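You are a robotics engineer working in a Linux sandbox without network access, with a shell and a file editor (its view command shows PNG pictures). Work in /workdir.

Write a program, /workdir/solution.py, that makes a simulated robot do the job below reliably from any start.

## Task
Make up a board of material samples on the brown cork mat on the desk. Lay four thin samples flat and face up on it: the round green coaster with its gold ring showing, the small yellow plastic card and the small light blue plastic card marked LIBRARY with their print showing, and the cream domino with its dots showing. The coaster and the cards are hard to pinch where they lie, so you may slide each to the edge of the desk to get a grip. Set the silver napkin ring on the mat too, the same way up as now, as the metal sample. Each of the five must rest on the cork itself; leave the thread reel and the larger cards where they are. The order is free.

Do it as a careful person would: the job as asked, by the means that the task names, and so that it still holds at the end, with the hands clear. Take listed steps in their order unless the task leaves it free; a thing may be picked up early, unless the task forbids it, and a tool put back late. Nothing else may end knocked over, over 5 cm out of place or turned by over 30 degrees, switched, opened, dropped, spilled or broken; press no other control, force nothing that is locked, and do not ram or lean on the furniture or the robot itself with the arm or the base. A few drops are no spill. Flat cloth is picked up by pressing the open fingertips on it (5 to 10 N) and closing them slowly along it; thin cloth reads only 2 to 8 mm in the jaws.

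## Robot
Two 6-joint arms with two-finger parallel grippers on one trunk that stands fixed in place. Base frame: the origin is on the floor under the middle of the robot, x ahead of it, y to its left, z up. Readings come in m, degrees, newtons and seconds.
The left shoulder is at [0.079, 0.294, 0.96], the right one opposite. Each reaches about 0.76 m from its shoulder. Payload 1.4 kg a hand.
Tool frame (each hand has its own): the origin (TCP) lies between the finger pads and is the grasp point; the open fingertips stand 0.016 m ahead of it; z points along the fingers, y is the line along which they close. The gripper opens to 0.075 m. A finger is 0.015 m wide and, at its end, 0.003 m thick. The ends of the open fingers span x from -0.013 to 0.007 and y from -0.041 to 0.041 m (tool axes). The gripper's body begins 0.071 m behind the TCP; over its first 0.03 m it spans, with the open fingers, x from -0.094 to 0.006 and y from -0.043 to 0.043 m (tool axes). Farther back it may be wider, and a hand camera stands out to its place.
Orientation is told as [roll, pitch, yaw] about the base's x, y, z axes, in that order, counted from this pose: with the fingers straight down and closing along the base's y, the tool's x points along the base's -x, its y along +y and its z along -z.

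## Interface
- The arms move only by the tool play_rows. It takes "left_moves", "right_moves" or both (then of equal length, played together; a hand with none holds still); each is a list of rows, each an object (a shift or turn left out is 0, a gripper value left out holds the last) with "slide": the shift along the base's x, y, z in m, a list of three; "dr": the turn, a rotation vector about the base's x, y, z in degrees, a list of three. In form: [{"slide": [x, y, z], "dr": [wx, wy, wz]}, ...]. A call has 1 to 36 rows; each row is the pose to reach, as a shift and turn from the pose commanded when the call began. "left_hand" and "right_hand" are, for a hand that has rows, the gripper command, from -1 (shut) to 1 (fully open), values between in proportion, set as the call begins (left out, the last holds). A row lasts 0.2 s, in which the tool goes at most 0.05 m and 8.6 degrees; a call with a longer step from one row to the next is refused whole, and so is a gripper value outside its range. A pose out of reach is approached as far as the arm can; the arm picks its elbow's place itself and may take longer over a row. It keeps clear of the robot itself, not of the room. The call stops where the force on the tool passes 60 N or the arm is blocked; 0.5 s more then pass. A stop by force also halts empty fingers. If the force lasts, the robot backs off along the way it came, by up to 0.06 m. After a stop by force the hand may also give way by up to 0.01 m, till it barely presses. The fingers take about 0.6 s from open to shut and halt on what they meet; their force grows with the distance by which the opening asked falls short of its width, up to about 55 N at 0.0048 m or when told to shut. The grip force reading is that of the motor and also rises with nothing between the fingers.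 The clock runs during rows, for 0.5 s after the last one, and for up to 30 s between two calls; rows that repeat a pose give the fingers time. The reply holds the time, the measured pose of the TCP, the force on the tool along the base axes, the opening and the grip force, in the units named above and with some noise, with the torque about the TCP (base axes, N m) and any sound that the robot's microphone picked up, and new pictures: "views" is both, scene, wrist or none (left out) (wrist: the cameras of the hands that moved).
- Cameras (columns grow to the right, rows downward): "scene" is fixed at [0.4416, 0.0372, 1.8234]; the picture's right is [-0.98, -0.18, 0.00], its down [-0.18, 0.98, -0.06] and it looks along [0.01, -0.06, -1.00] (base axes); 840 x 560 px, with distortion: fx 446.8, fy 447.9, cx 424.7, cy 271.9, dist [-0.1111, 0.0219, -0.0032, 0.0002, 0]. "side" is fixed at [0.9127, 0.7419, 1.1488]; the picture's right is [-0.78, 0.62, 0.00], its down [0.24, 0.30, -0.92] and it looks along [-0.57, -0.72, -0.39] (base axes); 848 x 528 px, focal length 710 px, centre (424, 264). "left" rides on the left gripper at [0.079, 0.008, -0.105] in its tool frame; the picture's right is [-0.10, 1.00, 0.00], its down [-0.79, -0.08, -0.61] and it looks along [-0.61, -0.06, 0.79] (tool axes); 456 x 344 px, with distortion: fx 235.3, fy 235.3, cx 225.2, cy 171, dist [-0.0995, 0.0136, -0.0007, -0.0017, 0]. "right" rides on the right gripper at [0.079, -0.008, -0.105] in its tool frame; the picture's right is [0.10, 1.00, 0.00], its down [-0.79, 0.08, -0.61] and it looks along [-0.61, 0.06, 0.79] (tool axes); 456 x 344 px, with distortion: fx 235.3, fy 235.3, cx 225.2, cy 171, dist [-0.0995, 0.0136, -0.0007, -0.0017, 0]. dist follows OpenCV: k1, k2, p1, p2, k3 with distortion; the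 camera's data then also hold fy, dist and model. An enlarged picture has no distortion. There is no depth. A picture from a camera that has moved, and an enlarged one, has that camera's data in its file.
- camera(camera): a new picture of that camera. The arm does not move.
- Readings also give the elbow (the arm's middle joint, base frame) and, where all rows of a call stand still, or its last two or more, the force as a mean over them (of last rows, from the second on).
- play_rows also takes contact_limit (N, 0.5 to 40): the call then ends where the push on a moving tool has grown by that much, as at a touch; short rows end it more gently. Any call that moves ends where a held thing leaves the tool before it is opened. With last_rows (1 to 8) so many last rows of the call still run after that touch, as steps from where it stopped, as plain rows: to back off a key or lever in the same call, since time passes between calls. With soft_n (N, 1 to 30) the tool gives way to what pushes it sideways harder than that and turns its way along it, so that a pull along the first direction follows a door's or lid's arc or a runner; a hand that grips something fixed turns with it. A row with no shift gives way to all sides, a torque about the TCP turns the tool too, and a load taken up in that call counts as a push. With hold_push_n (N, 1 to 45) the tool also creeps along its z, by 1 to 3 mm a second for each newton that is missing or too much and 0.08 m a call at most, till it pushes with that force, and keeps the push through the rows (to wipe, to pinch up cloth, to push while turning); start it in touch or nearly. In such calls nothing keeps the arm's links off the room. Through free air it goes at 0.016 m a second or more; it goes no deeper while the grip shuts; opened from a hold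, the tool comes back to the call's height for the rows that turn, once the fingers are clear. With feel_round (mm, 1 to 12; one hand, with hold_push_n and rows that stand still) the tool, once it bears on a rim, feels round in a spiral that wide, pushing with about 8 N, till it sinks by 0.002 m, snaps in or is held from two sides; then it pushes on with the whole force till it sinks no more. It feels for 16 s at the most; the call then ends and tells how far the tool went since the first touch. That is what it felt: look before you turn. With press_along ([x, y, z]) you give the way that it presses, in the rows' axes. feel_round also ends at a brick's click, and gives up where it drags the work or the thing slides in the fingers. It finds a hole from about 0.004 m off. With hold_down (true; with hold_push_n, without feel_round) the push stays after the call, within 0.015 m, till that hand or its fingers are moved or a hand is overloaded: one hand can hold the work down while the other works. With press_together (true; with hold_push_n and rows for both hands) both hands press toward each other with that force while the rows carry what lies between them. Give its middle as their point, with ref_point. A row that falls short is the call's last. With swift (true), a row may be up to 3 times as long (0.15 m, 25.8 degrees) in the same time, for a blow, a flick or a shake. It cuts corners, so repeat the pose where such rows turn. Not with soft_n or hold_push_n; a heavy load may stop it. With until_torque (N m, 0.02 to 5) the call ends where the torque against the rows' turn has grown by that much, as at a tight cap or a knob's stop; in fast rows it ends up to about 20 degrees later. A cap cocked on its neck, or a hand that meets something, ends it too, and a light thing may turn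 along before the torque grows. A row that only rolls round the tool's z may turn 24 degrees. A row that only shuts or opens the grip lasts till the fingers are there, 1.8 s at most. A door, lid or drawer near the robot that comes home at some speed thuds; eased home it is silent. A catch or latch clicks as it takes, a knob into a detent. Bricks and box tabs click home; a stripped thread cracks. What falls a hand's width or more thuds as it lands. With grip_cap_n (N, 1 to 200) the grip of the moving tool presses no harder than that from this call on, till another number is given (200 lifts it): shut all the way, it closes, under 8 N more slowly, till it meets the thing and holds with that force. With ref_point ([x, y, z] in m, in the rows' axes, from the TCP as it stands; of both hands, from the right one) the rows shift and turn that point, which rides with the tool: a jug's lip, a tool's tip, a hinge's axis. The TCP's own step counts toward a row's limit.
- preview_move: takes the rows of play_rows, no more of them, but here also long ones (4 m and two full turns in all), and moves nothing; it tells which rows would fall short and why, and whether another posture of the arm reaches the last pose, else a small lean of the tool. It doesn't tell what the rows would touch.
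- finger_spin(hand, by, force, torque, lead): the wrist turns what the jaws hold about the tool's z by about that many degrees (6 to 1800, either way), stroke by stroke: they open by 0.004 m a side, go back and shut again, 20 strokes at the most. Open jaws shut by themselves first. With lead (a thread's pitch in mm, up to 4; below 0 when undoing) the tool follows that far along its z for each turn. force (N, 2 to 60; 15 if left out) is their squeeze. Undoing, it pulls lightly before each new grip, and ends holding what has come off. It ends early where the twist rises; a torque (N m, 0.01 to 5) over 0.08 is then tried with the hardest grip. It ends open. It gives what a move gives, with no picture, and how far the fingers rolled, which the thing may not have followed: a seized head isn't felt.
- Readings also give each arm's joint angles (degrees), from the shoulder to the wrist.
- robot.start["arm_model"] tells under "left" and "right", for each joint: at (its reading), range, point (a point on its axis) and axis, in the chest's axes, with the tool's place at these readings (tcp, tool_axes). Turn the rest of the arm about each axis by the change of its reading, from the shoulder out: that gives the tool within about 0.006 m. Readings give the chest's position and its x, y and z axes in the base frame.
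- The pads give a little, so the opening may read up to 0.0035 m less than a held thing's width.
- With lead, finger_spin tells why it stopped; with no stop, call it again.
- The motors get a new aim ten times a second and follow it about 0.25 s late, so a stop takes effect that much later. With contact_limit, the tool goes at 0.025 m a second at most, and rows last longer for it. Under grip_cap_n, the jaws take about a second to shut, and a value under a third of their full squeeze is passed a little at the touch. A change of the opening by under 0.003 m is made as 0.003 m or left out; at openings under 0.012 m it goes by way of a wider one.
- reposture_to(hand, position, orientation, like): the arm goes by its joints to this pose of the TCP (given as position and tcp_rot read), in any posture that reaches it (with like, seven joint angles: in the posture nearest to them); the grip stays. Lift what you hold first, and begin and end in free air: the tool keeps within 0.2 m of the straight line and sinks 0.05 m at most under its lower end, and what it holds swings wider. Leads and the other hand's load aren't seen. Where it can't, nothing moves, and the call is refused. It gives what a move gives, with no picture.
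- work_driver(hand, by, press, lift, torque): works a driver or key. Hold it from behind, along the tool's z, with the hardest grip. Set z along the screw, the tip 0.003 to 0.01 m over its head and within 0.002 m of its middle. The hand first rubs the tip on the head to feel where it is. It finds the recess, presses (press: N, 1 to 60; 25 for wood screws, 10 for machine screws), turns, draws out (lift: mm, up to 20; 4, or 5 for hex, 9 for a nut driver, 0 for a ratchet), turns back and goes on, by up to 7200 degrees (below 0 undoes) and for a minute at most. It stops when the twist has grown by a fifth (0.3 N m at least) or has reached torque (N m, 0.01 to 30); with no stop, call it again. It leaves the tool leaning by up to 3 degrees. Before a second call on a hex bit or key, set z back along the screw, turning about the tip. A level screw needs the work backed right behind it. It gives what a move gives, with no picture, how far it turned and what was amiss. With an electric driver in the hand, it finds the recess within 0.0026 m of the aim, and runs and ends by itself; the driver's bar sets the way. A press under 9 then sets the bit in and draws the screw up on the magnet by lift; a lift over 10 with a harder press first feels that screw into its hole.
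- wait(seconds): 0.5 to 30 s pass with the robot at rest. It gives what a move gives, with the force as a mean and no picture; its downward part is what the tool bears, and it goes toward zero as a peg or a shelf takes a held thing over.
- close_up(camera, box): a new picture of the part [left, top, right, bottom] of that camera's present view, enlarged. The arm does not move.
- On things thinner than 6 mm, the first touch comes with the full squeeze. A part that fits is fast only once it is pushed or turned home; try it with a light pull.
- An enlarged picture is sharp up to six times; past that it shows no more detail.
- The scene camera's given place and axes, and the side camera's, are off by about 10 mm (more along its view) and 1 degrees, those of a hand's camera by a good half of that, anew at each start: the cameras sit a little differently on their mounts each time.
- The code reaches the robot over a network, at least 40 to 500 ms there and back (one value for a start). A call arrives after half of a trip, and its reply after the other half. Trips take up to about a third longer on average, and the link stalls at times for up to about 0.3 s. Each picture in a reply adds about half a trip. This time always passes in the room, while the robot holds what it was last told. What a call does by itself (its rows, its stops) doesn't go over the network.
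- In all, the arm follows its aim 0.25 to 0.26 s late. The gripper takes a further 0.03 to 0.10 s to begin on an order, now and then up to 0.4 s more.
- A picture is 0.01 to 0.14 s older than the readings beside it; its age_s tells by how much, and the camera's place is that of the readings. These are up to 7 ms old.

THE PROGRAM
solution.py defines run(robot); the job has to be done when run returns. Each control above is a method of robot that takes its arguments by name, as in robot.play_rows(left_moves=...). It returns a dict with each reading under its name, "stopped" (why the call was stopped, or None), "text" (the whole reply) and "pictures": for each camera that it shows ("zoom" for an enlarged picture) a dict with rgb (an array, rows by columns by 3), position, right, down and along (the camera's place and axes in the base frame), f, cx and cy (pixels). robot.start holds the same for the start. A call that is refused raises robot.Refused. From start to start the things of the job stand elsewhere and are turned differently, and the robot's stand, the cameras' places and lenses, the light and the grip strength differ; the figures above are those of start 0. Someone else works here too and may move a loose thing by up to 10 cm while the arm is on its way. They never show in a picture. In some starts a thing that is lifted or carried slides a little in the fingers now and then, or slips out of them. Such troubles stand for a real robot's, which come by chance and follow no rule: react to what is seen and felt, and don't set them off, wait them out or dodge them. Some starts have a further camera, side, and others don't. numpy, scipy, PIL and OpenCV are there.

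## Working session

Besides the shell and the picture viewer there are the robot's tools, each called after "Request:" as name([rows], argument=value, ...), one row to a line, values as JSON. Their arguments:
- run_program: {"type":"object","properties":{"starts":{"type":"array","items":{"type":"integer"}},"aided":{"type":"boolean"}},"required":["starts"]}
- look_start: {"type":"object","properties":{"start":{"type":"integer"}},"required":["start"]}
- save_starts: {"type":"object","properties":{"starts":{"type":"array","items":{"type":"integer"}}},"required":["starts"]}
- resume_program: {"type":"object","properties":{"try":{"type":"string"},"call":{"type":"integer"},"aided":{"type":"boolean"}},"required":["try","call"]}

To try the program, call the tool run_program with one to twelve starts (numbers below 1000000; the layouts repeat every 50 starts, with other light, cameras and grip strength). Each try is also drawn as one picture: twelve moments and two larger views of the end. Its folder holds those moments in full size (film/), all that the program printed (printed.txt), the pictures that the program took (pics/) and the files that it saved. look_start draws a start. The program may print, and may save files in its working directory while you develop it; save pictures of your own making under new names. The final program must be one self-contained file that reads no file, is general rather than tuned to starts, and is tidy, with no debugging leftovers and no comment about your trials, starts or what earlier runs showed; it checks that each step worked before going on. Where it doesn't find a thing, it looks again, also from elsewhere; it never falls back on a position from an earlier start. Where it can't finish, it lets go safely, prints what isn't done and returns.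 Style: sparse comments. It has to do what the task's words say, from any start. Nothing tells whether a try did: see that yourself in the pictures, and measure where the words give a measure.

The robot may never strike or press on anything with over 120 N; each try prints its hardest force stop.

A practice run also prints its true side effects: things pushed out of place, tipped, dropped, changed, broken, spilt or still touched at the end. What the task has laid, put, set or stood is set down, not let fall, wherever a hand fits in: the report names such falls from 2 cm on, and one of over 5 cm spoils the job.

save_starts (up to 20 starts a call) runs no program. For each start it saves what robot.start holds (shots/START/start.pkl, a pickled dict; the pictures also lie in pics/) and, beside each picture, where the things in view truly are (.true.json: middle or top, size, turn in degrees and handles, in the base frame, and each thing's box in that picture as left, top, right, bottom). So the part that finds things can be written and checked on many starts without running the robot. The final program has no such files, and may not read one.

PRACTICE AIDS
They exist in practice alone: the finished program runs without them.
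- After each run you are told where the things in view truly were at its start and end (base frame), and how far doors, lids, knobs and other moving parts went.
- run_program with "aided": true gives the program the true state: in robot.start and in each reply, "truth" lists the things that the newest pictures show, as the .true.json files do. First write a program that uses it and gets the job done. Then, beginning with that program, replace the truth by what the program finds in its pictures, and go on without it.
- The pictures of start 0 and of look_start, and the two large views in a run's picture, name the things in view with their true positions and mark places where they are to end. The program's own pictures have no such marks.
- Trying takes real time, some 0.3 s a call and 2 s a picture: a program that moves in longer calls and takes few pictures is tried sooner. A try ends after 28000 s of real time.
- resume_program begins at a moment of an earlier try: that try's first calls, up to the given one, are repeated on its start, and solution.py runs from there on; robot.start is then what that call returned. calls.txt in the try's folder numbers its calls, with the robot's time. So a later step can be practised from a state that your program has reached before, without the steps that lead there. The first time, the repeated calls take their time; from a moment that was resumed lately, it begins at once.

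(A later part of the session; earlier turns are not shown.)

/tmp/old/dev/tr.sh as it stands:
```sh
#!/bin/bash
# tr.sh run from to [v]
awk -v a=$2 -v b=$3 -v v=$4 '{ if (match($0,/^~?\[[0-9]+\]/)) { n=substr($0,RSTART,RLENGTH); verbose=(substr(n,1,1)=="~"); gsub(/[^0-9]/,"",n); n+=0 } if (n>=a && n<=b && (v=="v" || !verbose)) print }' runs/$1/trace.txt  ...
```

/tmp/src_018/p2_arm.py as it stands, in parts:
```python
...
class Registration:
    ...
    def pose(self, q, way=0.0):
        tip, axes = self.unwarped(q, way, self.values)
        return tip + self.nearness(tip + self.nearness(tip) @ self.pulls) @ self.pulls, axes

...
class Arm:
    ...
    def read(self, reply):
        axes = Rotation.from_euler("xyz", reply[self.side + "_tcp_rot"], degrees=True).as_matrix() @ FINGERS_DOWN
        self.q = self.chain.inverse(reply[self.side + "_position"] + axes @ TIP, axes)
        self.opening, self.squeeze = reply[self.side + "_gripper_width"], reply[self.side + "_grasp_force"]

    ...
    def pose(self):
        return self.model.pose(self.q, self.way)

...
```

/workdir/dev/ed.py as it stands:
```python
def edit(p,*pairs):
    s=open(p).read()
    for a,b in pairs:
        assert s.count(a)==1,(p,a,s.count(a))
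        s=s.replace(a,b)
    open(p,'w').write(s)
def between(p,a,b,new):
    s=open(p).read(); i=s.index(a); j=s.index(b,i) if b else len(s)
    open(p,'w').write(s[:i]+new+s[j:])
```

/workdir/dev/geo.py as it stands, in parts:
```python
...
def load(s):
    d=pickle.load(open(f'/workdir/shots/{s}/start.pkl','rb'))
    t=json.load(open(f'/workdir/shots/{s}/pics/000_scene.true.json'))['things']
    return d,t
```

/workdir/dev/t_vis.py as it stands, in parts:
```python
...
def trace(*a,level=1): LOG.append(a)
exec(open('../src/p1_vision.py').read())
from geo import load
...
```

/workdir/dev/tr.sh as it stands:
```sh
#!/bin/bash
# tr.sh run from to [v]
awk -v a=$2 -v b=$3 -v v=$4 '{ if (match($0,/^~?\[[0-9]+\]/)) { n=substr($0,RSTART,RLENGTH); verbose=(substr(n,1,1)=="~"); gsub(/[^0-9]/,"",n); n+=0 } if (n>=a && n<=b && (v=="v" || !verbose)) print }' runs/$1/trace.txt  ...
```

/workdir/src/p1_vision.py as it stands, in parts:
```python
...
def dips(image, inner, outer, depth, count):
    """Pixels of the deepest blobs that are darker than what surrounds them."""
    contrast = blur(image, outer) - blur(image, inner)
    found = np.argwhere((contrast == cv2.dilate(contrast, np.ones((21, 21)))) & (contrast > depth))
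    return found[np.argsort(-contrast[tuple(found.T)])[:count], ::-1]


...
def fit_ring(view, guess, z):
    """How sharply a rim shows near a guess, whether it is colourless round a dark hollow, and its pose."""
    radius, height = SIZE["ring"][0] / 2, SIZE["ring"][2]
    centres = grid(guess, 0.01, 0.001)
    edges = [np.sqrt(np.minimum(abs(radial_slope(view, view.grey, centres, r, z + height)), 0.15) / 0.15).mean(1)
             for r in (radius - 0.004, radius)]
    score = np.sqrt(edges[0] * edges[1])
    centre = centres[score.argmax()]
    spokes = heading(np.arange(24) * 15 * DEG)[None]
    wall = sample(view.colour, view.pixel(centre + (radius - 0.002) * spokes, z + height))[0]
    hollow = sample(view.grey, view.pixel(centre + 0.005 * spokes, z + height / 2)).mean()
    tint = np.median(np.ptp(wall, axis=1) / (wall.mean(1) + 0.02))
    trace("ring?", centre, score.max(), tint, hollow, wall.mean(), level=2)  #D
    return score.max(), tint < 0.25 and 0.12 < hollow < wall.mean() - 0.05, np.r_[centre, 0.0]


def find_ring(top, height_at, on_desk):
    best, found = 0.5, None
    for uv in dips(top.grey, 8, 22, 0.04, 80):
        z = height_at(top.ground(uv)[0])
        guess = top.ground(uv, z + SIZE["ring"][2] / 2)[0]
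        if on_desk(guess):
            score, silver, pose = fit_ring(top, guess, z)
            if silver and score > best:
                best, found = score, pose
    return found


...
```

View /workdir/view/m.png

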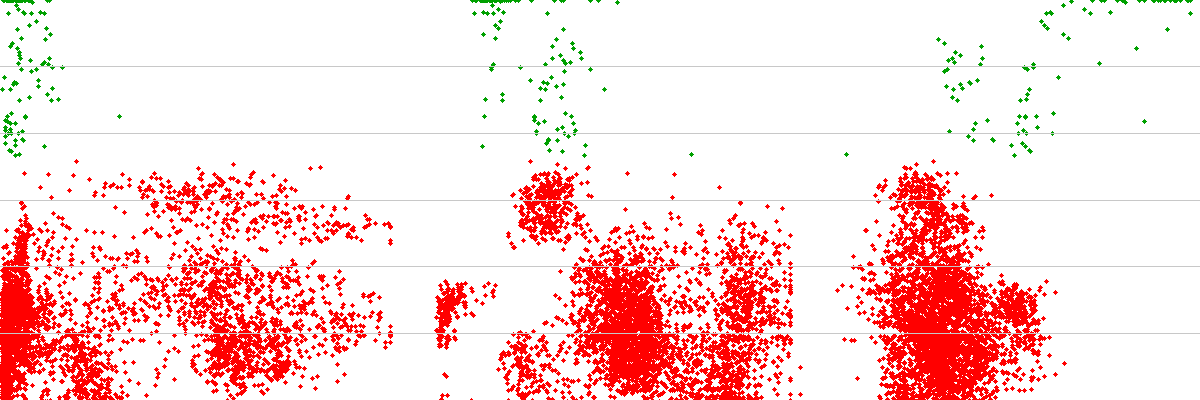

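```bash
cd /workdir && cat > /tmp/e.py <<'E'
exec(open('dev/ed.py').read())
edit('src/p1_vision.py',
('''    """How sharply a rim shows near a guess, whether it is colourless round a dark hollow, and its pose."""''',
 '''    """How sharply a rim shows near a guess, how pale it is round a dark hollow, and its pose."""'''),
('''    return score.max(), tint < 0.25 and 0.12 < hollow < wall.mean() - 0.05, np.r_[centre, 0.0]''',
 '''    return score.max(), min(wall.mean() - hollow, hollow, 0.2) - 0.2 * tint, np.r_[centre, 0.0]'''),
('''    best, found = 0.5, None
    for uv in dips(top.grey, 8''','''    best, found = 0.8, None
    for uv in dips(top.grey, 8'''),
('''            score, silver, pose = fit_ring(top, guess, z)
            if silver and score > best:
                best, found = score, pose
''','''            sharp, pale, pose = fit_ring(top, guess, z)
            if sharp + pale > best:
                best, found = sharp + pale, pose
'''))
E
python3 /tmp/e.py; python3 - <<'E'
import pickle,numpy as np
T,F=pickle.load(open('/tmp/ring.pkl','rb'))
g=lambda x:x[0]+min(x[3]-x[2],x[2],0.2)-0.2*x[1]
print(np.sort([g(x) for x in T])[:10].round(2), np.sort([g(x) for x in F])[::-1][:16].round(2))
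E
dev/tr.sh 019_start61 66 78 v | grep -v "ring?\|reel?\|outlined\|layout" | cut -c1-220; ls runs/019_start61/film
```

```text
[0.58 0.88 0.93 0.93 0.93 0.93 0.94 0.95 0.95 0.95] [0.84 0.83 0.79 0.78 0.78 0.77 0.77 0.77 0.76 0.76 0.76 0.76 0.76 0.76
 0.76 0.76]
~[66] play right 151.7 [ 0.4079 -0.2178 0.8015] w 0.0421 0.0 F [1.0, -0.5, -2.2]
~[66] travel right [-49.38 -91.08 99.27 71.84 0.76 -4.31] arch 0.0 0
~[67] play right 155.4 [ 0.2458 -0.496 0.9315] w 0.075 0.1 F [1.0, -0.3, -0.5]
[70] survey [ 0.9939 -0.1102] 0.3983 mat:0.512,0.025,162 coaster:0.400,-0.185,0 yellow card:0.451,-0.430,16 blue card:0.531,0.349,26 domino:0.600,-0.182,107 ring:0.623,0.329,0 reel:0.583,-0.348,0
[70] PINCH coaster right depth 0.0194 bite 0.0225 40.0 -0.3069 [ 48.47 -36.13 88.65 48.86 -48.78 19.73]
~[70] travel right [ 54.24 -45.68 83.35 69.47 -46.99 27.67] arch 0.0 0
~[71] play right 164.5 [ 0.3443 -0.1419 0.8081] w 0.075 0.1 F [-2.1, -5.9, 1.8]
[72] sight right [('mat', 51, 0.98), ('coaster', 66, 0.98)] [ 0.76 2.32 -1.76] [-1.02 -0.63 -0.42]
[72] follow coaster 66 1.0 [ 0.71 -0.99 0. -1.44]
[72] there? coaster [ 0.7115 -0.9942]
[73] TRUE cork mat (0.506, 0.031, 0.733) -18.0 0
~[73] play right 166.8 [ 0.345 -0.142 0.7351] w 0.0458 0.0 F [-1.5, -3.3, 5.4]
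~[73] miss [0.78 1.62 6.74]
[74] TRUE cork mat (0.506, 0.031, 0.744) -18.0 6
~[74] play right 167.6 [ 0.3463 -0.1429 0.7319] w 0.0458 0.0 F [-0.8, -0.3, 4.4]
~[74] miss [1.27 1.42 3.27]
[75] TRUE cork mat (0.505, 0.031, 0.749) -18.0 9
~[75] play right 168.4 [ 0.3456 -0.1425 0.7297] w 0.0458 0.1 F [-1.2, -0.5, 6.6]
~[75] miss [1.09 1.21 1.14]
[75] reached [ 0.3456 -0.1425 0.7297] miss [1.09 1.21 1.14]
[76] TRUE cork mat (0.522, 0.02, 0.733) -12.0 0
~[76] play right 170.4 [ 0.3724 -0.1739 0.7341] w 0.0458 0.0 F [0.8, 4.3, -1.4]
~[76] miss [3.87 3.1 5.12]
~[77] play right 171.2 [ 0.3709 -0.1725 0.7318] w 0.0458 0.1 F [-1.5, -2.1, 5.5]
~[77] miss [3.53 3.14 3.62]
~[78] play right 172.1 [ 0.3723 -0.1735 0.7319] w 0.0455 0.0 F [0.5, 1.7, 6.1]
~[78] miss [4.24 3.08 3.31]
00_0s.png
01_23s.png
02_56s.png
03_82s.png
04_121s.png
05_147s.png
06_187s.png
07_216s.png
08_265s.png
09_313s.png
10_393s.png
11_443s.png
```

```bash
cd /workdir && dev/tr.sh 019_start57 130 250 | grep "SLIDE\|slid\|pressed\|SETB\|NO STEP\|GRASP\|PINCH" | cut -c1-200; echo; dev/tr.sh 019_start59 100 165 | grep "SLIDE\|slid\|pressed\|SETB\|NO STEP\|GRASP\|PINCH" | cut -c1-200; echo; dev/tr.sh 019_start56 108 116 | cut -c1-200; echo;  dev/tr.sh 019_start65 170 180 | cut -c1-200
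```

```text
[136] SLIDE blue card left [0.6318 0.2248 0.4833 0.191 ] [14.88 50. 0. ] 1.08 0.0477
[141] pressed [-0.82 -1.69 0.15]
[144] slid [0.57 1.63 0.1 ] now [92.58 12.34] 18.12 slip 13.97
[151] SLIDE blue card left [0.5761 0.204 0.4844 0.1866] [33.31 55. 0. ] 0.741 0.0198
[156] pressed [-0.3688 -0.6404 0.367 ]
[159] slid [-0.97 1.82 0.72] now [33.67 -9.34] -0.1661 slip 19.44
[166] SLIDE blue card left [0.5184 0.1781 0.4847 0.1773] [-20. 70. 0.] -0.0216 0.0
[171] pressed [-1.38 -0.35 -0.1 ]
[174] slid [-6.15 1.13 -0.51] now [2.51 1.09] 0.1051 slip 0.7019
[176] slid [-5.81 0.2 -0.53] now [ 0.4825 -0.8381] 0.227 slip 0.6668
[183] PINCH blue card left depth 0.0202 bite 0.0216 10.0 0.595 [-43.09 -19.31 109.57 -65.99 65.64 63.9 ]
[204] SLIDE domino right [ 0.7361 -0.2141 0.6761 -0.2141] [ 20. 40. -90.] -1.76 0.0
[209] pressed [0.9015 0.6518 0.3703]
[210] slid [-4.51 -0.94 -9.39] now [ 3.49 -0.94] 0.0 slip None
[211] slid [-5.23 -1.27 -9.59] now [-0.5972 -0.3657] 0.0 slip None
[218] SLIDE domino right [ 0.7211 -0.2149 0.6611 -0.2149] [ 20. 40. -90.] -1.59 0.0
[223] pressed [-0.44 0.45 -1.28]
[224] slid [-3.77 -1.14 -9.29] now [ 4.23 -1.14] 0.0 slip None
[225] slid [-4.18 -1.35 -9.45] now [-0.2599 -0.2483] 0.0 slip None
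[232] SLIDE domino right [ 0.7122 -0.2153 0.6822 -0.2153] [10. 45. 0.] -1.43 0.0
[237] pressed [ 1.37 -0.18 -1.85]
[238] slid [-4.13 0.01 -5.53] now [3.87 0.01] 0.0 slip None
[239] slid [-4.8 -0.13 -6.32] now [-0.6679 -0.1361] 0.0 slip None
[246] GRASP domino right 0.048 46.0 -1.09 [ 14.4 -20.62 44.55 31.37 -23.37 22.94]

[100] SETBACK the yellow card isn't where it was
[106] SLIDE yellow card right [ 0.6229 -0.2439 0.4498 -0.1578] [-31.36 50. 0. ] 0.9394 0.0552
[111] pressed [-0.61 1.09 0.65]
[114] slid [ 2.25 -2.58 1.5 ] now [128.09 -53.93] -8.09 slip 15.89
[121] SLIDE yellow card right [ 0.5778 -0.2123 0.4496 -0.1591] [-29.9 60. 0. ] 1.08 0.0546
[126] pressed [ 0.29 -0.17 1.22]
[129] slid [ 5.41 -3.11 2.01] now [ 94.67 -34.51] -4.26 slip 26.16
[136] SLIDE yellow card right [ 0.5443 -0.1948 0.4494 -0.1587] [10. 70. 0.] -0.0248 0.0
[141] pressed [ 0.0789 -0.7369 0.7266]
[144] slid [ 5.98 -3.47 1.2 ] now [ 41.55 -15.51] -1.83 slip 6.15
[146] slid [ 6.28 -3.53 1.14] now [10.79 -3.9 ] -1.56 slip 9.28
[148] slid [ 6.37 -3.27 1.46] now [ 1.01 -0.02] -1.26 slip 10.24
[155] PINCH yellow card right depth 0.0206 bite 0.0255 10.0 0.5737 [ 48.85 -23.06 108.13 -47.93 -71.33 -55.87]

[113] survey [0.9967 0.0815] 0.4757 mat:0.590,0.113,120 yellow card:0.635,-0.292,27 blue card:0.527,0.371,62 domino:0.681,-0.078,23 ring:0.693,0.405,0 reel:0.719,-0.262,0 coaster:0.529,0.160,-0
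[113] SLIDE yellow card right [ 0.635 -0.2918 0.5343 -0.4656] [50.27 45. 0. ] 0.2126 0.0462
[115] sight right [('mat', 91, 0.98), ('yellow card', 46, 0.74)] [-0.1637 0.2646 -0.2058] [-0.217 -0.223 -0.4724]
[115] follow yellow card 46 0.413 [ 1.05 18.08 14.73 -6.17]
[115] there? yellow card None
[115] SETBACK the yellow card isn't where it was

[173] survey [ 0.9976 -0.0694] 0.4737 mat:0.591,0.032,112 domino:0.617,-0.168,-95 ring:0.729,0.310,0 reel:0.670,-0.346,0 coaster:0.549,0.085,0 yellow card:0.597,-0.061,29 blue card:0.650,0.008,130
[173] GRASP domino right 0.048 56.0 -0.7447 [ 16.35 -25.02 49.12 35.21 -12.99 18.44]
[175] sight right [('mat', 68, 1.0), ('yellow card', 78, 1.0), ('blue card', 61, 0.98)] [-0.8246 0.9699 -0.4749] [-0.0126 -0.2159 -0.1496]
[175] there? domino [-0.1624 -0.3209]
[176] TRUE domino (0.616, -0.219, 0.731) 85.0 0
[176] reached [ 0.618 -0.1685 0.7488] miss [-1.09 -0.37 -1.03]
[177] lowered [1.01 0.08 8.21]
[178] TRUE domino (0.617, -0.215, 0.731) 85.0 0
[178] grasped 0.0 35.5 [0.54 1.02 0.57]
[179] TRUE domino (0.617, -0.245, 0.731) 85.0 0
[179] SETBACK the domino wasn't caught squarely
```

```bash
cd /workdir && ls && wc -l src/*.py && cat dev/build.sh && cat src/p1_vision.py
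```

```text
__pycache__
dev
pics
runs
shots
solution.py
src
start0
view
  464 src/p1_vision.py
  334 src/p2_arm.py
  215 src/p3_desk.py
  431 src/p4_plan.py
  374 src/p5_job.py
 1818 total
#!/bin/bash
# build.sh dev|peek|final
cd /workdir
if [ "$1" = final ]; then cat src/p?_*.py | grep -v '#D$' > solution.py
else (cat src/p?_*.py dev/tail.py; [ "$1" = peek ] && echo "PEEK = True" || echo "PEEK = False"; echo "$2") > solution.py; fi
python3 -m py_compile solution.py && wc -l solution.py
"""Lays the coaster, both small cards, the domino and the napkin ring on the cork mat.

Everything is planned in a map frame: the scene camera's view of the desk, levelled and scaled
on things of known size. Each arm is registered to that map through its hand camera.
"""
import itertools
from collections import Counter
from contextlib import suppress
from dataclasses import dataclass
from functools import lru_cache, partial

import cv2
import numpy as np
from scipy.linalg import block_diag
from scipy.optimize import least_squares
from scipy.spatial.transform import Rotation

DEG = np.pi / 180
UP = np.array([0.0, 0.0, 1.0])
DESK = 0.735  # the desk top in the map frame; its height for each arm is found by sight
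SIZE = {
    "mat": (0.2595, 0.1895, 0.007),
    "coaster": (0.0958, 0.0958, 0.006),
    "yellow card": (0.085, 0.054, 0.001),
    "blue card": (0.085, 0.054, 0.001),
    "domino": (0.048, 0.024, 0.008),
    "ring": (0.045, 0.045, 0.028),
    "reel": (0.030, 0.030, 0.045),
}
ROUND = ("coaster", "ring", "reel")
FLAT = ("coaster", "yellow card", "blue card")
OUTLINED = ("mat",) + FLAT
SAMPLES = FLAT + ("domino", "ring")
PIPS = np.array([[-0.012, 0], [0.006, 0.006], [0.006, -0.006], [0.018, 0.006], [0.018, -0.006]])
MAP_X, MAP_Y, MAP_RES = (0.26, 0.90), (-0.72, 0.72), 0.001


class Setback(Exception):
    """A step didn't work; the desk has to be looked at afresh."""


class Slipped(Setback):
    """The robot felt a thing leave its fingers."""


# ---------------------------------------------------------------- geometry

def rot(vector):
    return cv2.Rodrigues(np.asarray(vector, float))[0]


def rotvec(matrix):
    return Rotation.from_matrix(matrix).as_rotvec()


def heading(angle):
    return np.stack([np.cos(angle), np.sin(angle)], -1)


def turned(xy, angle):
    c, s = np.cos(angle), np.sin(angle)
    return np.stack([c * xy[..., 0] - s * xy[..., 1], s * xy[..., 0] + c * xy[..., 1]], -1)


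def norm(v):
    return np.linalg.norm(v, axis=-1)


def distance(kind, pose, xy):
    """Signed distance from points to the footprint of a thing at pose (x, y, yaw)."""
    if kind in ROUND:
        return norm(xy - pose[..., :2]) - SIZE[kind][0] / 2
    d = np.abs(turned(xy - pose[..., :2], -pose[..., 2])) - np.array(SIZE[kind][:2]) / 2
    return norm(np.maximum(d, 0)) + np.minimum(d.max(-1), 0)


def rim(kind, pose=np.zeros(3), count=24):
    points = heading(np.arange(count) * 2 * np.pi / count)
    if kind not in ROUND:
        points = points / np.abs(points).max(1, keepdims=True)
    return pose[..., :2] + turned(points * np.array(SIZE[kind][:2]) / 2, pose[..., 2])


def gaps(kind, poses, other, pose):
    """The gap between a thing at each of many poses and another thing; below zero where they overlap."""
    if kind in ROUND:
        return distance(other, pose, poses[..., :2]) - SIZE[kind][0] / 2
    if other in ROUND:
        return distance(kind, poses, pose[:2]) - SIZE[other][0] / 2
    c, s = abs(np.cos(poses[..., 2:] - pose[2])), abs(np.sin(poses[..., 2:] - pose[2]))
    a, b = np.array(SIZE[kind][:2]) / 2, np.array(SIZE[other][:2]) / 2
    apart = poses[..., :2] - pose[:2]
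    return np.maximum((abs(turned(apart, -poses[..., 2])) - a - c * b - s * b[::-1]).max(-1),
                      (abs(turned(apart, -pose[2])) - b - c * a - s * a[::-1]).max(-1))


def extent(kind, poses, angle):
    """How far a thing reaches from its middle in the direction of angle."""
    if kind in ROUND:
        return SIZE[kind][0] / 2 + 0 * (poses[..., 2] - angle)
    return abs(heading(angle - poses[..., 2])) @ SIZE[kind][:2] / 2


def border(kind, poses, mat):
    """How much cork shows round a thing at its narrowest; below zero where it sticks out."""
    reach = np.stack([extent(kind, poses, mat[2] + turn) for turn in (0, np.pi / 2)], -1)
    return (np.array(SIZE["mat"][:2]) / 2 - abs(turned(poses[..., :2] - mat[:2], -mat[2])) - reach).min(-1)


def moved_by(kind, pose, other):
    return abs(distance(kind, pose, rim(kind, other))).max()


# ---------------------------------------------------------------- pictures

def sample(image, uv):
    uv = np.asarray(uv, np.float32)
    return cv2.remap(image, uv[..., 0], uv[..., 1], cv2.INTER_LINEAR)


def blur(image, sigma):
    return cv2.GaussianBlur(image.astype(np.float32), (0, 0), sigma)


def morph(mask, operation, size):
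    kernel = cv2.getStructuringElement(cv2.MORPH_ELLIPSE, (size, size))
    return cv2.morphologyEx(mask.astype(np.uint8), operation, kernel)


def tones(colour):
    """Log lightness, red over green and green over blue of colours relative to the desk's."""
    log = np.log(colour + 0.02)
    return log.mean(-1), log[..., 0] - log[..., 1], log[..., 1] - log[..., 2]


def has_colour(kind, light, red, yellow):
    if kind == "mat":
        return (red > 0.13) & (yellow > 0.2) & (light > -1.3) & (abs(red - 0.79 * yellow) < 0.51 * yellow)
    if kind == "coaster":
        return (red < -0.07) & (yellow > -0.02) & (light < -0.45) & (yellow - red > 0.14)
    if kind == "yellow card":
        return (abs(yellow - 0.28) < 0.17) & (abs(red - 0.035) < 0.075) & (light > -0.55) & (red < 0.45 * yellow)
    return (red + yellow < -0.045) & (red < -0.02) & (light > -0.45)


class View:
    """A picture with its camera, in colours relative to the desk's white."""

    def __init__(self, rgb, origin, axes, matrix, dist=np.zeros(5), white=None):
        self.rgb, self.origin, self.axes, self.matrix, self.dist = rgb, origin, axes, matrix, dist
        self.white = self.desk_white() if white is None else white
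        self.colour = (blur(rgb, 0.7) / self.white).astype(np.float32)
        self.grey, self.tones = self.colour.mean(2), tones(self.colour)

    @classmethod
    def of(cls, picture, pose=None, white=None):
        if pose is None:
            axes = np.column_stack([picture["right"], picture["down"], picture["along"]])
            pose = np.array(picture["position"]), rot(rotvec(axes))
        matrix = np.array([[picture["f"], 0, picture["cx"] - 0.5],
                           [0, picture.get("fy", picture["f"]), picture["cy"] - 0.5], [0, 0, 1]])
        return cls(picture["rgb"], *pose, matrix, np.array(picture.get("dist", np.zeros(5)), float), white)

    def desk_white(self):
        height, width = self.rgb.shape[:2]
        uv = np.mgrid[2:width:5, 2:height:5].reshape(2, -1).T
        xy = self.ground(uv)
        on_desk = (abs(xy[:, 0] - 0.62) < 0.15) & (abs(xy[:, 1]) < 0.6)
        if on_desk.sum() > 50:
            uv = uv[on_desk]
        colours = self.rgb[uv[:, 1], uv[:, 0]].astype(float)
        level = colours.min(1)
        return np.maximum(np.median(colours[level >= 0.85 * np.percentile(level, 95)], 0), 1)

    def rays(self, uv):
        uv = np.asarray(uv, float).reshape(-1, 1, 2)
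        xy = cv2.undistortPointsIter(uv, self.matrix, self.dist, None, None, (3, 20, 1e-9))[:, 0]
        return np.column_stack([xy, np.ones(len(xy))])

    def ground(self, uv, z=DESK):
        d = self.rays(uv) @ self.axes.T
        return self.origin[:2] + d[:, :2] * (z - self.origin[2]) / np.minimum(d[:, 2:], -1e-3)

    def pixel(self, xy, z=DESK):
        d = (xy - self.origin[:2]) @ self.axes[:2] + np.multiply.outer(z - self.origin[2], self.axes[2])
        depth = np.maximum(d[..., 2], 1e-3)
        x, y = d[..., 0] / depth, d[..., 1] / depth
        k1, k2, p1, p2, k3 = self.dist
        r = x * x + y * y
        gain = 1 + r * (k1 + r * (k2 + r * k3))
        bent = np.stack([x * gain + 2 * p1 * x * y + p2 * (r + 2 * x * x),
                         y * gain + 2 * p2 * x * y + p1 * (r + 2 * y * y)], -1)
        return bent * np.diag(self.matrix)[:2] + self.matrix[:2, 2]

    def shows(self, uv, border=2):
        return ((uv > border) & (uv < np.array(self.rgb.shape[1::-1]) - 1 - border)).all(-1)

    def blobs(self, kind, depth=None):
        """Contours of a thing's colour; of those that run on over the floor, only the stretches on the desk."""
        mask = morph(has_colour(kind, *self.tones), cv2.MORPH_OPEN, 3)
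        if kind == "coaster":
            dark = (self.tones[0] < -0.45) & (self.tones[1] < 0.08)
            mask |= morph(morph(mask, cv2.MORPH_OPEN, 9), cv2.MORPH_DILATE, 19) & dark
        mask = morph(mask, cv2.MORPH_CLOSE, 7)
        contours = cv2.findContours(mask, cv2.RETR_EXTERNAL, cv2.CHAIN_APPROX_NONE)[0]
        blobs = []
        for contour in (c[:, 0] for c in contours if cv2.contourArea(c) > 250):
            deep = depth(self.ground(contour)) if depth else np.zeros(len(contour))
            contour, deep = (np.roll(a, -deep.argmin(), 0) for a in (contour, deep))
            blobs += np.split(contour, np.flatnonzero((deep < 0.002) & (deep[0] < -0.065)))
        return [blob for blob in blobs if len(blob) > 40]


class Outline:
    """Sub-pixel edge points of a coloured blob, as rays of the camera that saw it."""

    def __init__(self, view, kind, contour):
        count = len(contour)
        at = np.linspace(0, count, min(160 if kind == "mat" else 80, count // 3), endpoint=False).astype(int)
        along = (contour[(at + 5) % count] - contour[at - 5]).astype(float)
        along /= norm(along)[:, None] + 1e-9
        out = turned(along, np.pi / 2)
        uv = contour[at, None] + out[:, None] * np.arange(-5, 5.1, 0.5)[:, None]
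        profile = sample(view.colour, uv)
        inner, outer = profile[:, :3].mean(1), profile[:, -3:].mean(1)
        if kind == "coaster":
            green = has_colour(kind, *tones(profile))
            inner[:] = np.median(profile[green], 0) if green.any() else 0
        step = outer - inner
        axis = step - (0.5 if kind == "coaster" else 0.95) * step.mean(1, keepdims=True)
        share = ((profile - inner[:, None]) * axis[:, None]).sum(2) / ((step * axis).sum(1)[:, None] + 1e-9)
        shift = 5.25 - 0.5 * np.clip(2 * share - 0.5, 0, 1).sum(1)
        lit = profile[:, -6:].max(2).min(1) > 0.48
        good = (has_colour(kind, *tones(inner)) & ~has_colour(kind, *tones(outer))
                & lit & (abs(shift) < 3.5) & view.shows(uv).all(1) & (norm(along) > 0.5))
        self.kind, self.count = kind, int(good.sum())
        if self.count:
            points = (contour[at] + out * shift[:, None])[good]
            self.rays, here = view.rays(points), view.ground(points)
            a, b = view.ground(points + out[good]) - here, view.ground(points + along[good]) - here
            size = abs(a[:, 0] * b[:, 1] - a[:, 1] * b[:, 0]) / (norm(b) + 1e-9) + 1e-6
            self.pixel_angle = size / (view.origin[2] - DESK)

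    def misfit(self, pose, z, origin, axes):
        """Distances in pixels between the edge points and the silhouette of the thing lying at z."""
        d = self.rays @ axes.T
        slope = d[:, :2] / np.minimum(d[:, 2:], -1e-3)
        bevel = 0.001 if self.kind == "mat" else 0
        low, high = (distance(self.kind, pose, origin[:2] + slope * (level - origin[2]))
                     for level in (z + bevel, z + SIZE[self.kind][2] - bevel))
        return np.minimum(low, high) / self.pixel_angle / (origin[2] - DESK)


def robust_fit(residuals, guess, spread=np.inf):
    """Least squares that discount outliers, held near the guess by its spread."""
    def loss(power, z):
        base = 1 + z
        rho = np.array([(base ** power - 1) / power, base ** (power - 1), (power - 1) * base ** (power - 2)])
        rho[:, -len(guess):] = np.broadcast_arrays(z[-len(guess):], 1, 0)
        return rho

    x = guess
    for power, scale in ((0.5, 1.0), (0.01, 0.7)):
        fit = least_squares(lambda v: np.r_[residuals(v), (v - guess) / spread], x,
                            loss=partial(loss, power), f_scale=scale, x_scale=0.01, max_nfev=50)
        x = fit.x
    fit.fun, fit.jac = fit.fun[:-len(guess)], fit.jac[:-len(guess)]
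    return fit


# ---------------------------------------------------------------- finding things

def outline_near(view, kind, pose, reach, depth):
    """The outline round the largest patch of a thing's colour within reach of its footprint, and those as near."""
    def away(patch):
        return max(np.percentile(distance(kind, pose, view.ground(patch[::4])), 60), 0)

    patches = [patch for patch in view.blobs(kind, depth) if away(patch) < reach]
    if not patches:
        return None
    reach = away(max(patches, key=cv2.contourArea)) + 0.3 * reach
    patches = [patch for patch in patches if away(patch) < reach]
    mask = cv2.fillConvexPoly(np.zeros(view.grey.shape, np.uint8), cv2.convexHull(np.vstack(patches)), 1)
    outline = Outline(view, kind, cv2.findContours(mask, cv2.RETR_EXTERNAL, cv2.CHAIN_APPROX_NONE)[0][0][:, 0])
    return outline if outline.count >= 15 else None


def follow_outlined(view, kind, guess, z, depth=None):
    """The pose of a thing that lies near a guess, or None."""
    outline = outline_near(view, kind, guess, 0.025, depth)
    if outline is None:
        return None
    fit = robust_fit(lambda v: outline.misfit(guess + v[:3], z + v[3], view.origin, view.axes) / 1.5,
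                     np.zeros(4), [0.02, 0.02, 0.5, 0.004])
    trace("follow", kind, outline.count, (abs(fit.fun) < 1.2).mean(), fit.x * [1000, 1000, 1 / DEG, 1000])  #D
    return guess + fit.x[:3] if (abs(fit.fun) < 1.2).mean() > 0.65 and abs(fit.x[3]) < 0.02 else None


def find_outlined(top, kind, height_at, depth):
    """The blob whose edge best fits the thing's known shape, as (pose, outline)."""
    length, width, _ = SIZE[kind]
    girth = np.pi * length if kind in ROUND else 2 * (length + width)
    best, found = 0.34, None
    for contour in top.blobs(kind, depth):
        hull = cv2.convexHull(contour)[:, 0]
        if not 0.35 < cv2.contourArea(hull) * MAP_RES ** 2 / (length * width) < 1.6:
            continue
        outline = Outline(top, kind, contour)
        if outline.count < 15:
            continue
        z = height_at(top.ground(hull.mean(0))[0])
        centre, _, angle = cv2.minAreaRect(top.ground(hull, z).astype(np.float32))
        for yaw in (angle, angle + 90)[:1 if kind in ROUND else 2]:
            fit = robust_fit(lambda pose: outline.misfit(pose, z, top.origin, top.axes) / (1 + 8 * length),
                             np.r_[centre, yaw * DEG])
            spacing = cv2.arcLength(contour, False) * MAP_RES / min(160 if kind == "mat" else 80, len(contour) // 3)
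            score = ((abs(fit.fun) < 1.2).sum() - (fit.fun > 2).sum()) * spacing / girth
            face = fit.x[:2] + np.multiply.outer([0.3, 0.5, 0.7, 0.85], rim(kind, fit.x) - fit.x[:2])
            filled = has_colour(kind, *tones(sample(top.colour, top.pixel(face, z)))).mean()
            score *= min(filled / (0.4 if kind == "mat" else 0.75), 1)
            trace("outlined?", kind, fit.x, score, filled, level=2)  #D
            if score > best and -0.005 < depth(fit.x) < 0.38:
                best, found = score, (fit.x, outline)
    return found


def find_domino(top, height_at):
    spots = blur(top.grey, 3.5) - blur(top.grey, 1.0)
    peaks = (spots == cv2.dilate(spots, np.ones((7, 7)))) & (spots > 0.08)
    uv = np.argwhere(peaks)[:, ::-1].astype(float)[:30000]
    if len(uv) < len(PIPS):
        return None
    around = sample(top.colour.min(2), uv[:, None] + 4.7 * heading(np.arange(12) * 30 * DEG))
    middle = sample(top.grey, uv[:, None])[:, 0]
    uv = uv[(np.sort(around, 1)[:, 1] > middle + 0.2) & (np.median(around, 1) > 0.65)]
    if len(uv) < len(PIPS):
        return None
    xy = top.ground(uv, DESK + SIZE["domino"][2])
    span = PIPS[3] - PIPS[0]
    best, found = 0.0025, None
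    for i, j in np.argwhere(abs(norm(xy[:, None] - xy) - norm(span)) < 0.003):
        yaw = np.arctan2(*(xy[j] - xy[i])[::-1]) - np.arctan2(span[1], span[0])
        chosen = norm((xy[i] + turned(PIPS - PIPS[0], yaw))[:, None] - xy).argmin(1)
        seen = top.ground(uv[chosen], height_at(xy[chosen].mean(0)) + SIZE["domino"][2])
        a, b = PIPS - PIPS.mean(0), seen - seen.mean(0)
        yaw = np.arctan2((a[:, 0] * b[:, 1] - a[:, 1] * b[:, 0]).sum(), (a * b).sum())
        error = norm(turned(a, yaw) - b).max()
        if error < best:
            best, found = error, np.r_[seen.mean(0) - turned(PIPS.mean(0), yaw), yaw]
    return found


def radial_slope(top, image, centres, radius, z):
    """How the image changes outward across a level circle round each centre."""
    spokes = heading(np.arange(40) * 9 * DEG)
    inner, outer = (sample(image, top.pixel(centres[:, None] + (radius + d) * spokes, z)) for d in (-0.0012, 0.0012))
    return outer - inner


def dips(image, inner, outer, depth, count):
    """Pixels of the deepest blobs that are darker than what surrounds them."""
    contrast = blur(image, outer) - blur(image, inner)
    found = np.argwhere((contrast == cv2.dilate(contrast, np.ones((21, 21)))) & (contrast > depth))
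    return found[np.argsort(-contrast[tuple(found.T)])[:count], ::-1]


def grid(centre, reach, step):
    ticks = np.arange(-reach, reach + step / 2, step)
    return centre + np.stack(np.meshgrid(ticks, ticks), -1).reshape(-1, 2)


def fit_ring(view, guess, z):
    """How sharply a rim shows near a guess, how pale it is round a dark hollow, and its pose."""
    radius, height = SIZE["ring"][0] / 2, SIZE["ring"][2]
    centres = grid(guess, 0.01, 0.001)
    edges = [np.sqrt(np.minimum(abs(radial_slope(view, view.grey, centres, r, z + height)), 0.15) / 0.15).mean(1)
             for r in (radius - 0.004, radius)]
    score = np.sqrt(edges[0] * edges[1])
    centre = centres[score.argmax()]
    spokes = heading(np.arange(24) * 15 * DEG)[None]
    wall = sample(view.colour, view.pixel(centre + (radius - 0.002) * spokes, z + height))[0]
    hollow = sample(view.grey, view.pixel(centre + 0.005 * spokes, z + height / 2)).mean()
    tint = np.median(np.ptp(wall, axis=1) / (wall.mean(1) + 0.02))
    trace("ring?", centre, score.max(), tint, hollow, wall.mean(), level=2)  #D
    return score.max(), min(wall.mean() - hollow, hollow, 0.2) - 0.2 * tint, np.r_[centre, 0.0]


def find_ring(top, height_at, on_desk):
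    best, found = 0.8, None
    for uv in dips(top.grey, 8, 22, 0.04, 80):
        z = height_at(top.ground(uv)[0])
        guess = top.ground(uv, z + SIZE["ring"][2] / 2)[0]
        if on_desk(guess):
            sharp, pale, pose = fit_ring(top, guess, z)
            if sharp + pale > best:
                best, found = sharp + pale, pose
    return found


def find_reel(top, on_desk):
    """A plain white disc that stands out from its own shadow."""
    grey = top.colour.min(2)
    radius, z = SIZE["reel"][0] / 2, DESK + SIZE["reel"][2]
    best, found = 0.55, None
    for uv in dips(grey, 10, 30, 0.015, 120):
        centre = top.ground(uv, z - 0.03)[0]
        if not on_desk(centre):
            continue
        centres = grid(centre, 0.027, 0.0015)
        slope = np.clip(-radial_slope(top, grey, centres, radius, z) / 0.08, -1, 1)
        score = (np.sign(slope) * np.sqrt(abs(slope))).mean(1)
        centre = centres[score.argmax()]
        face = sample(grey, top.pixel(grid(centre, 0.008, 0.002), z)[None])
        trace("reel?", centre, score.max(), face.min(), level=2)  #D
        if score.max() > best and face.min() > 0.75:
            best, found = score.max(), np.r_[centre, 0.0]
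    return found


def find_edge(top):
    """The desk's front edge as (normal pointing onto the desk, offset): the innermost long step to white."""
    pale = blur(1.6 * top.colour[..., 2] - 0.6 * top.colour[..., 0], 0.8)
    ys, xs = np.arange(-0.55, 0.55, 0.004), np.arange(0.32, 0.58, 0.001)

    def steps(x, slope, width):
        xy = np.stack(np.broadcast_arrays(x[:, None] + slope * ys, ys), -1)
        inner, outer = (sample(pale, top.pixel(xy + [d, 0])) for d in (width, -width))
        return inner - outer, inner

    slopes = np.arange(-0.27, 0.27, 0.004)
    scores = []
    for slope in slopes:
        (near, _), (far, inner) = steps(xs, slope, 0.003), steps(xs, slope, 0.007)
        scores.append((np.clip(np.minimum(near, far) / 0.08, 0, 1) * (inner > 0.8)).mean(1))
    i, j = np.unravel_index(np.argmax(scores), (len(slopes), len(xs)))
    trace("edge score", scores[i][j], level=2)  #D
    if scores[i][j] < 0.25:
        return None
    near = xs[j] + np.arange(-0.006, 0.006, 0.00025)
    step = steps(near, slopes[i], 0.001)[0]
    wide, inner = steps(xs[j:j + 1], slopes[i], 0.007)
    good = (wide[0] > 0.03) & (inner[0] > 0.8)
    x = (near[step.argmax(0)] + slopes[i] * ys)[good]
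    offset, slope = robust_fit(lambda v: (v[0] + v[1] * ys[good] - x) / 0.001, [xs[j], slopes[i]]).x
    scale = np.hypot(1, slope)
    return np.array([1, -slope]) / scale, offset / scale


def from_above(views):
    """One camera's pictures merged into one that looks straight down, later ones on top."""
    origin = views[0].origin
    xs, ys = np.arange(MAP_X[1], MAP_X[0], -MAP_RES), np.arange(MAP_Y[1], MAP_Y[0], -MAP_RES)
    xy = np.stack(np.meshgrid(xs, ys, indexing="ij"), -1)
    rgb = np.zeros(xy.shape[:2] + (3,), np.uint8)
    for view in views:
        uv = view.pixel(xy)
        shown = view.shows(uv, 1)
        rgb[shown] = sample(view.rgb, uv)[shown]
    focal = (origin[2] - DESK) / MAP_RES
    matrix = np.array([[focal, 0, (ys[0] - origin[1]) / MAP_RES], [0, focal, (xs[0] - origin[0]) / MAP_RES], [0, 0, 1]])
    axes = np.array([[0.0, -1, 0], [-1, 0, 0], [0, 0, -1]])
    return View(rgb, origin, axes, matrix, white=views[0].white)
```

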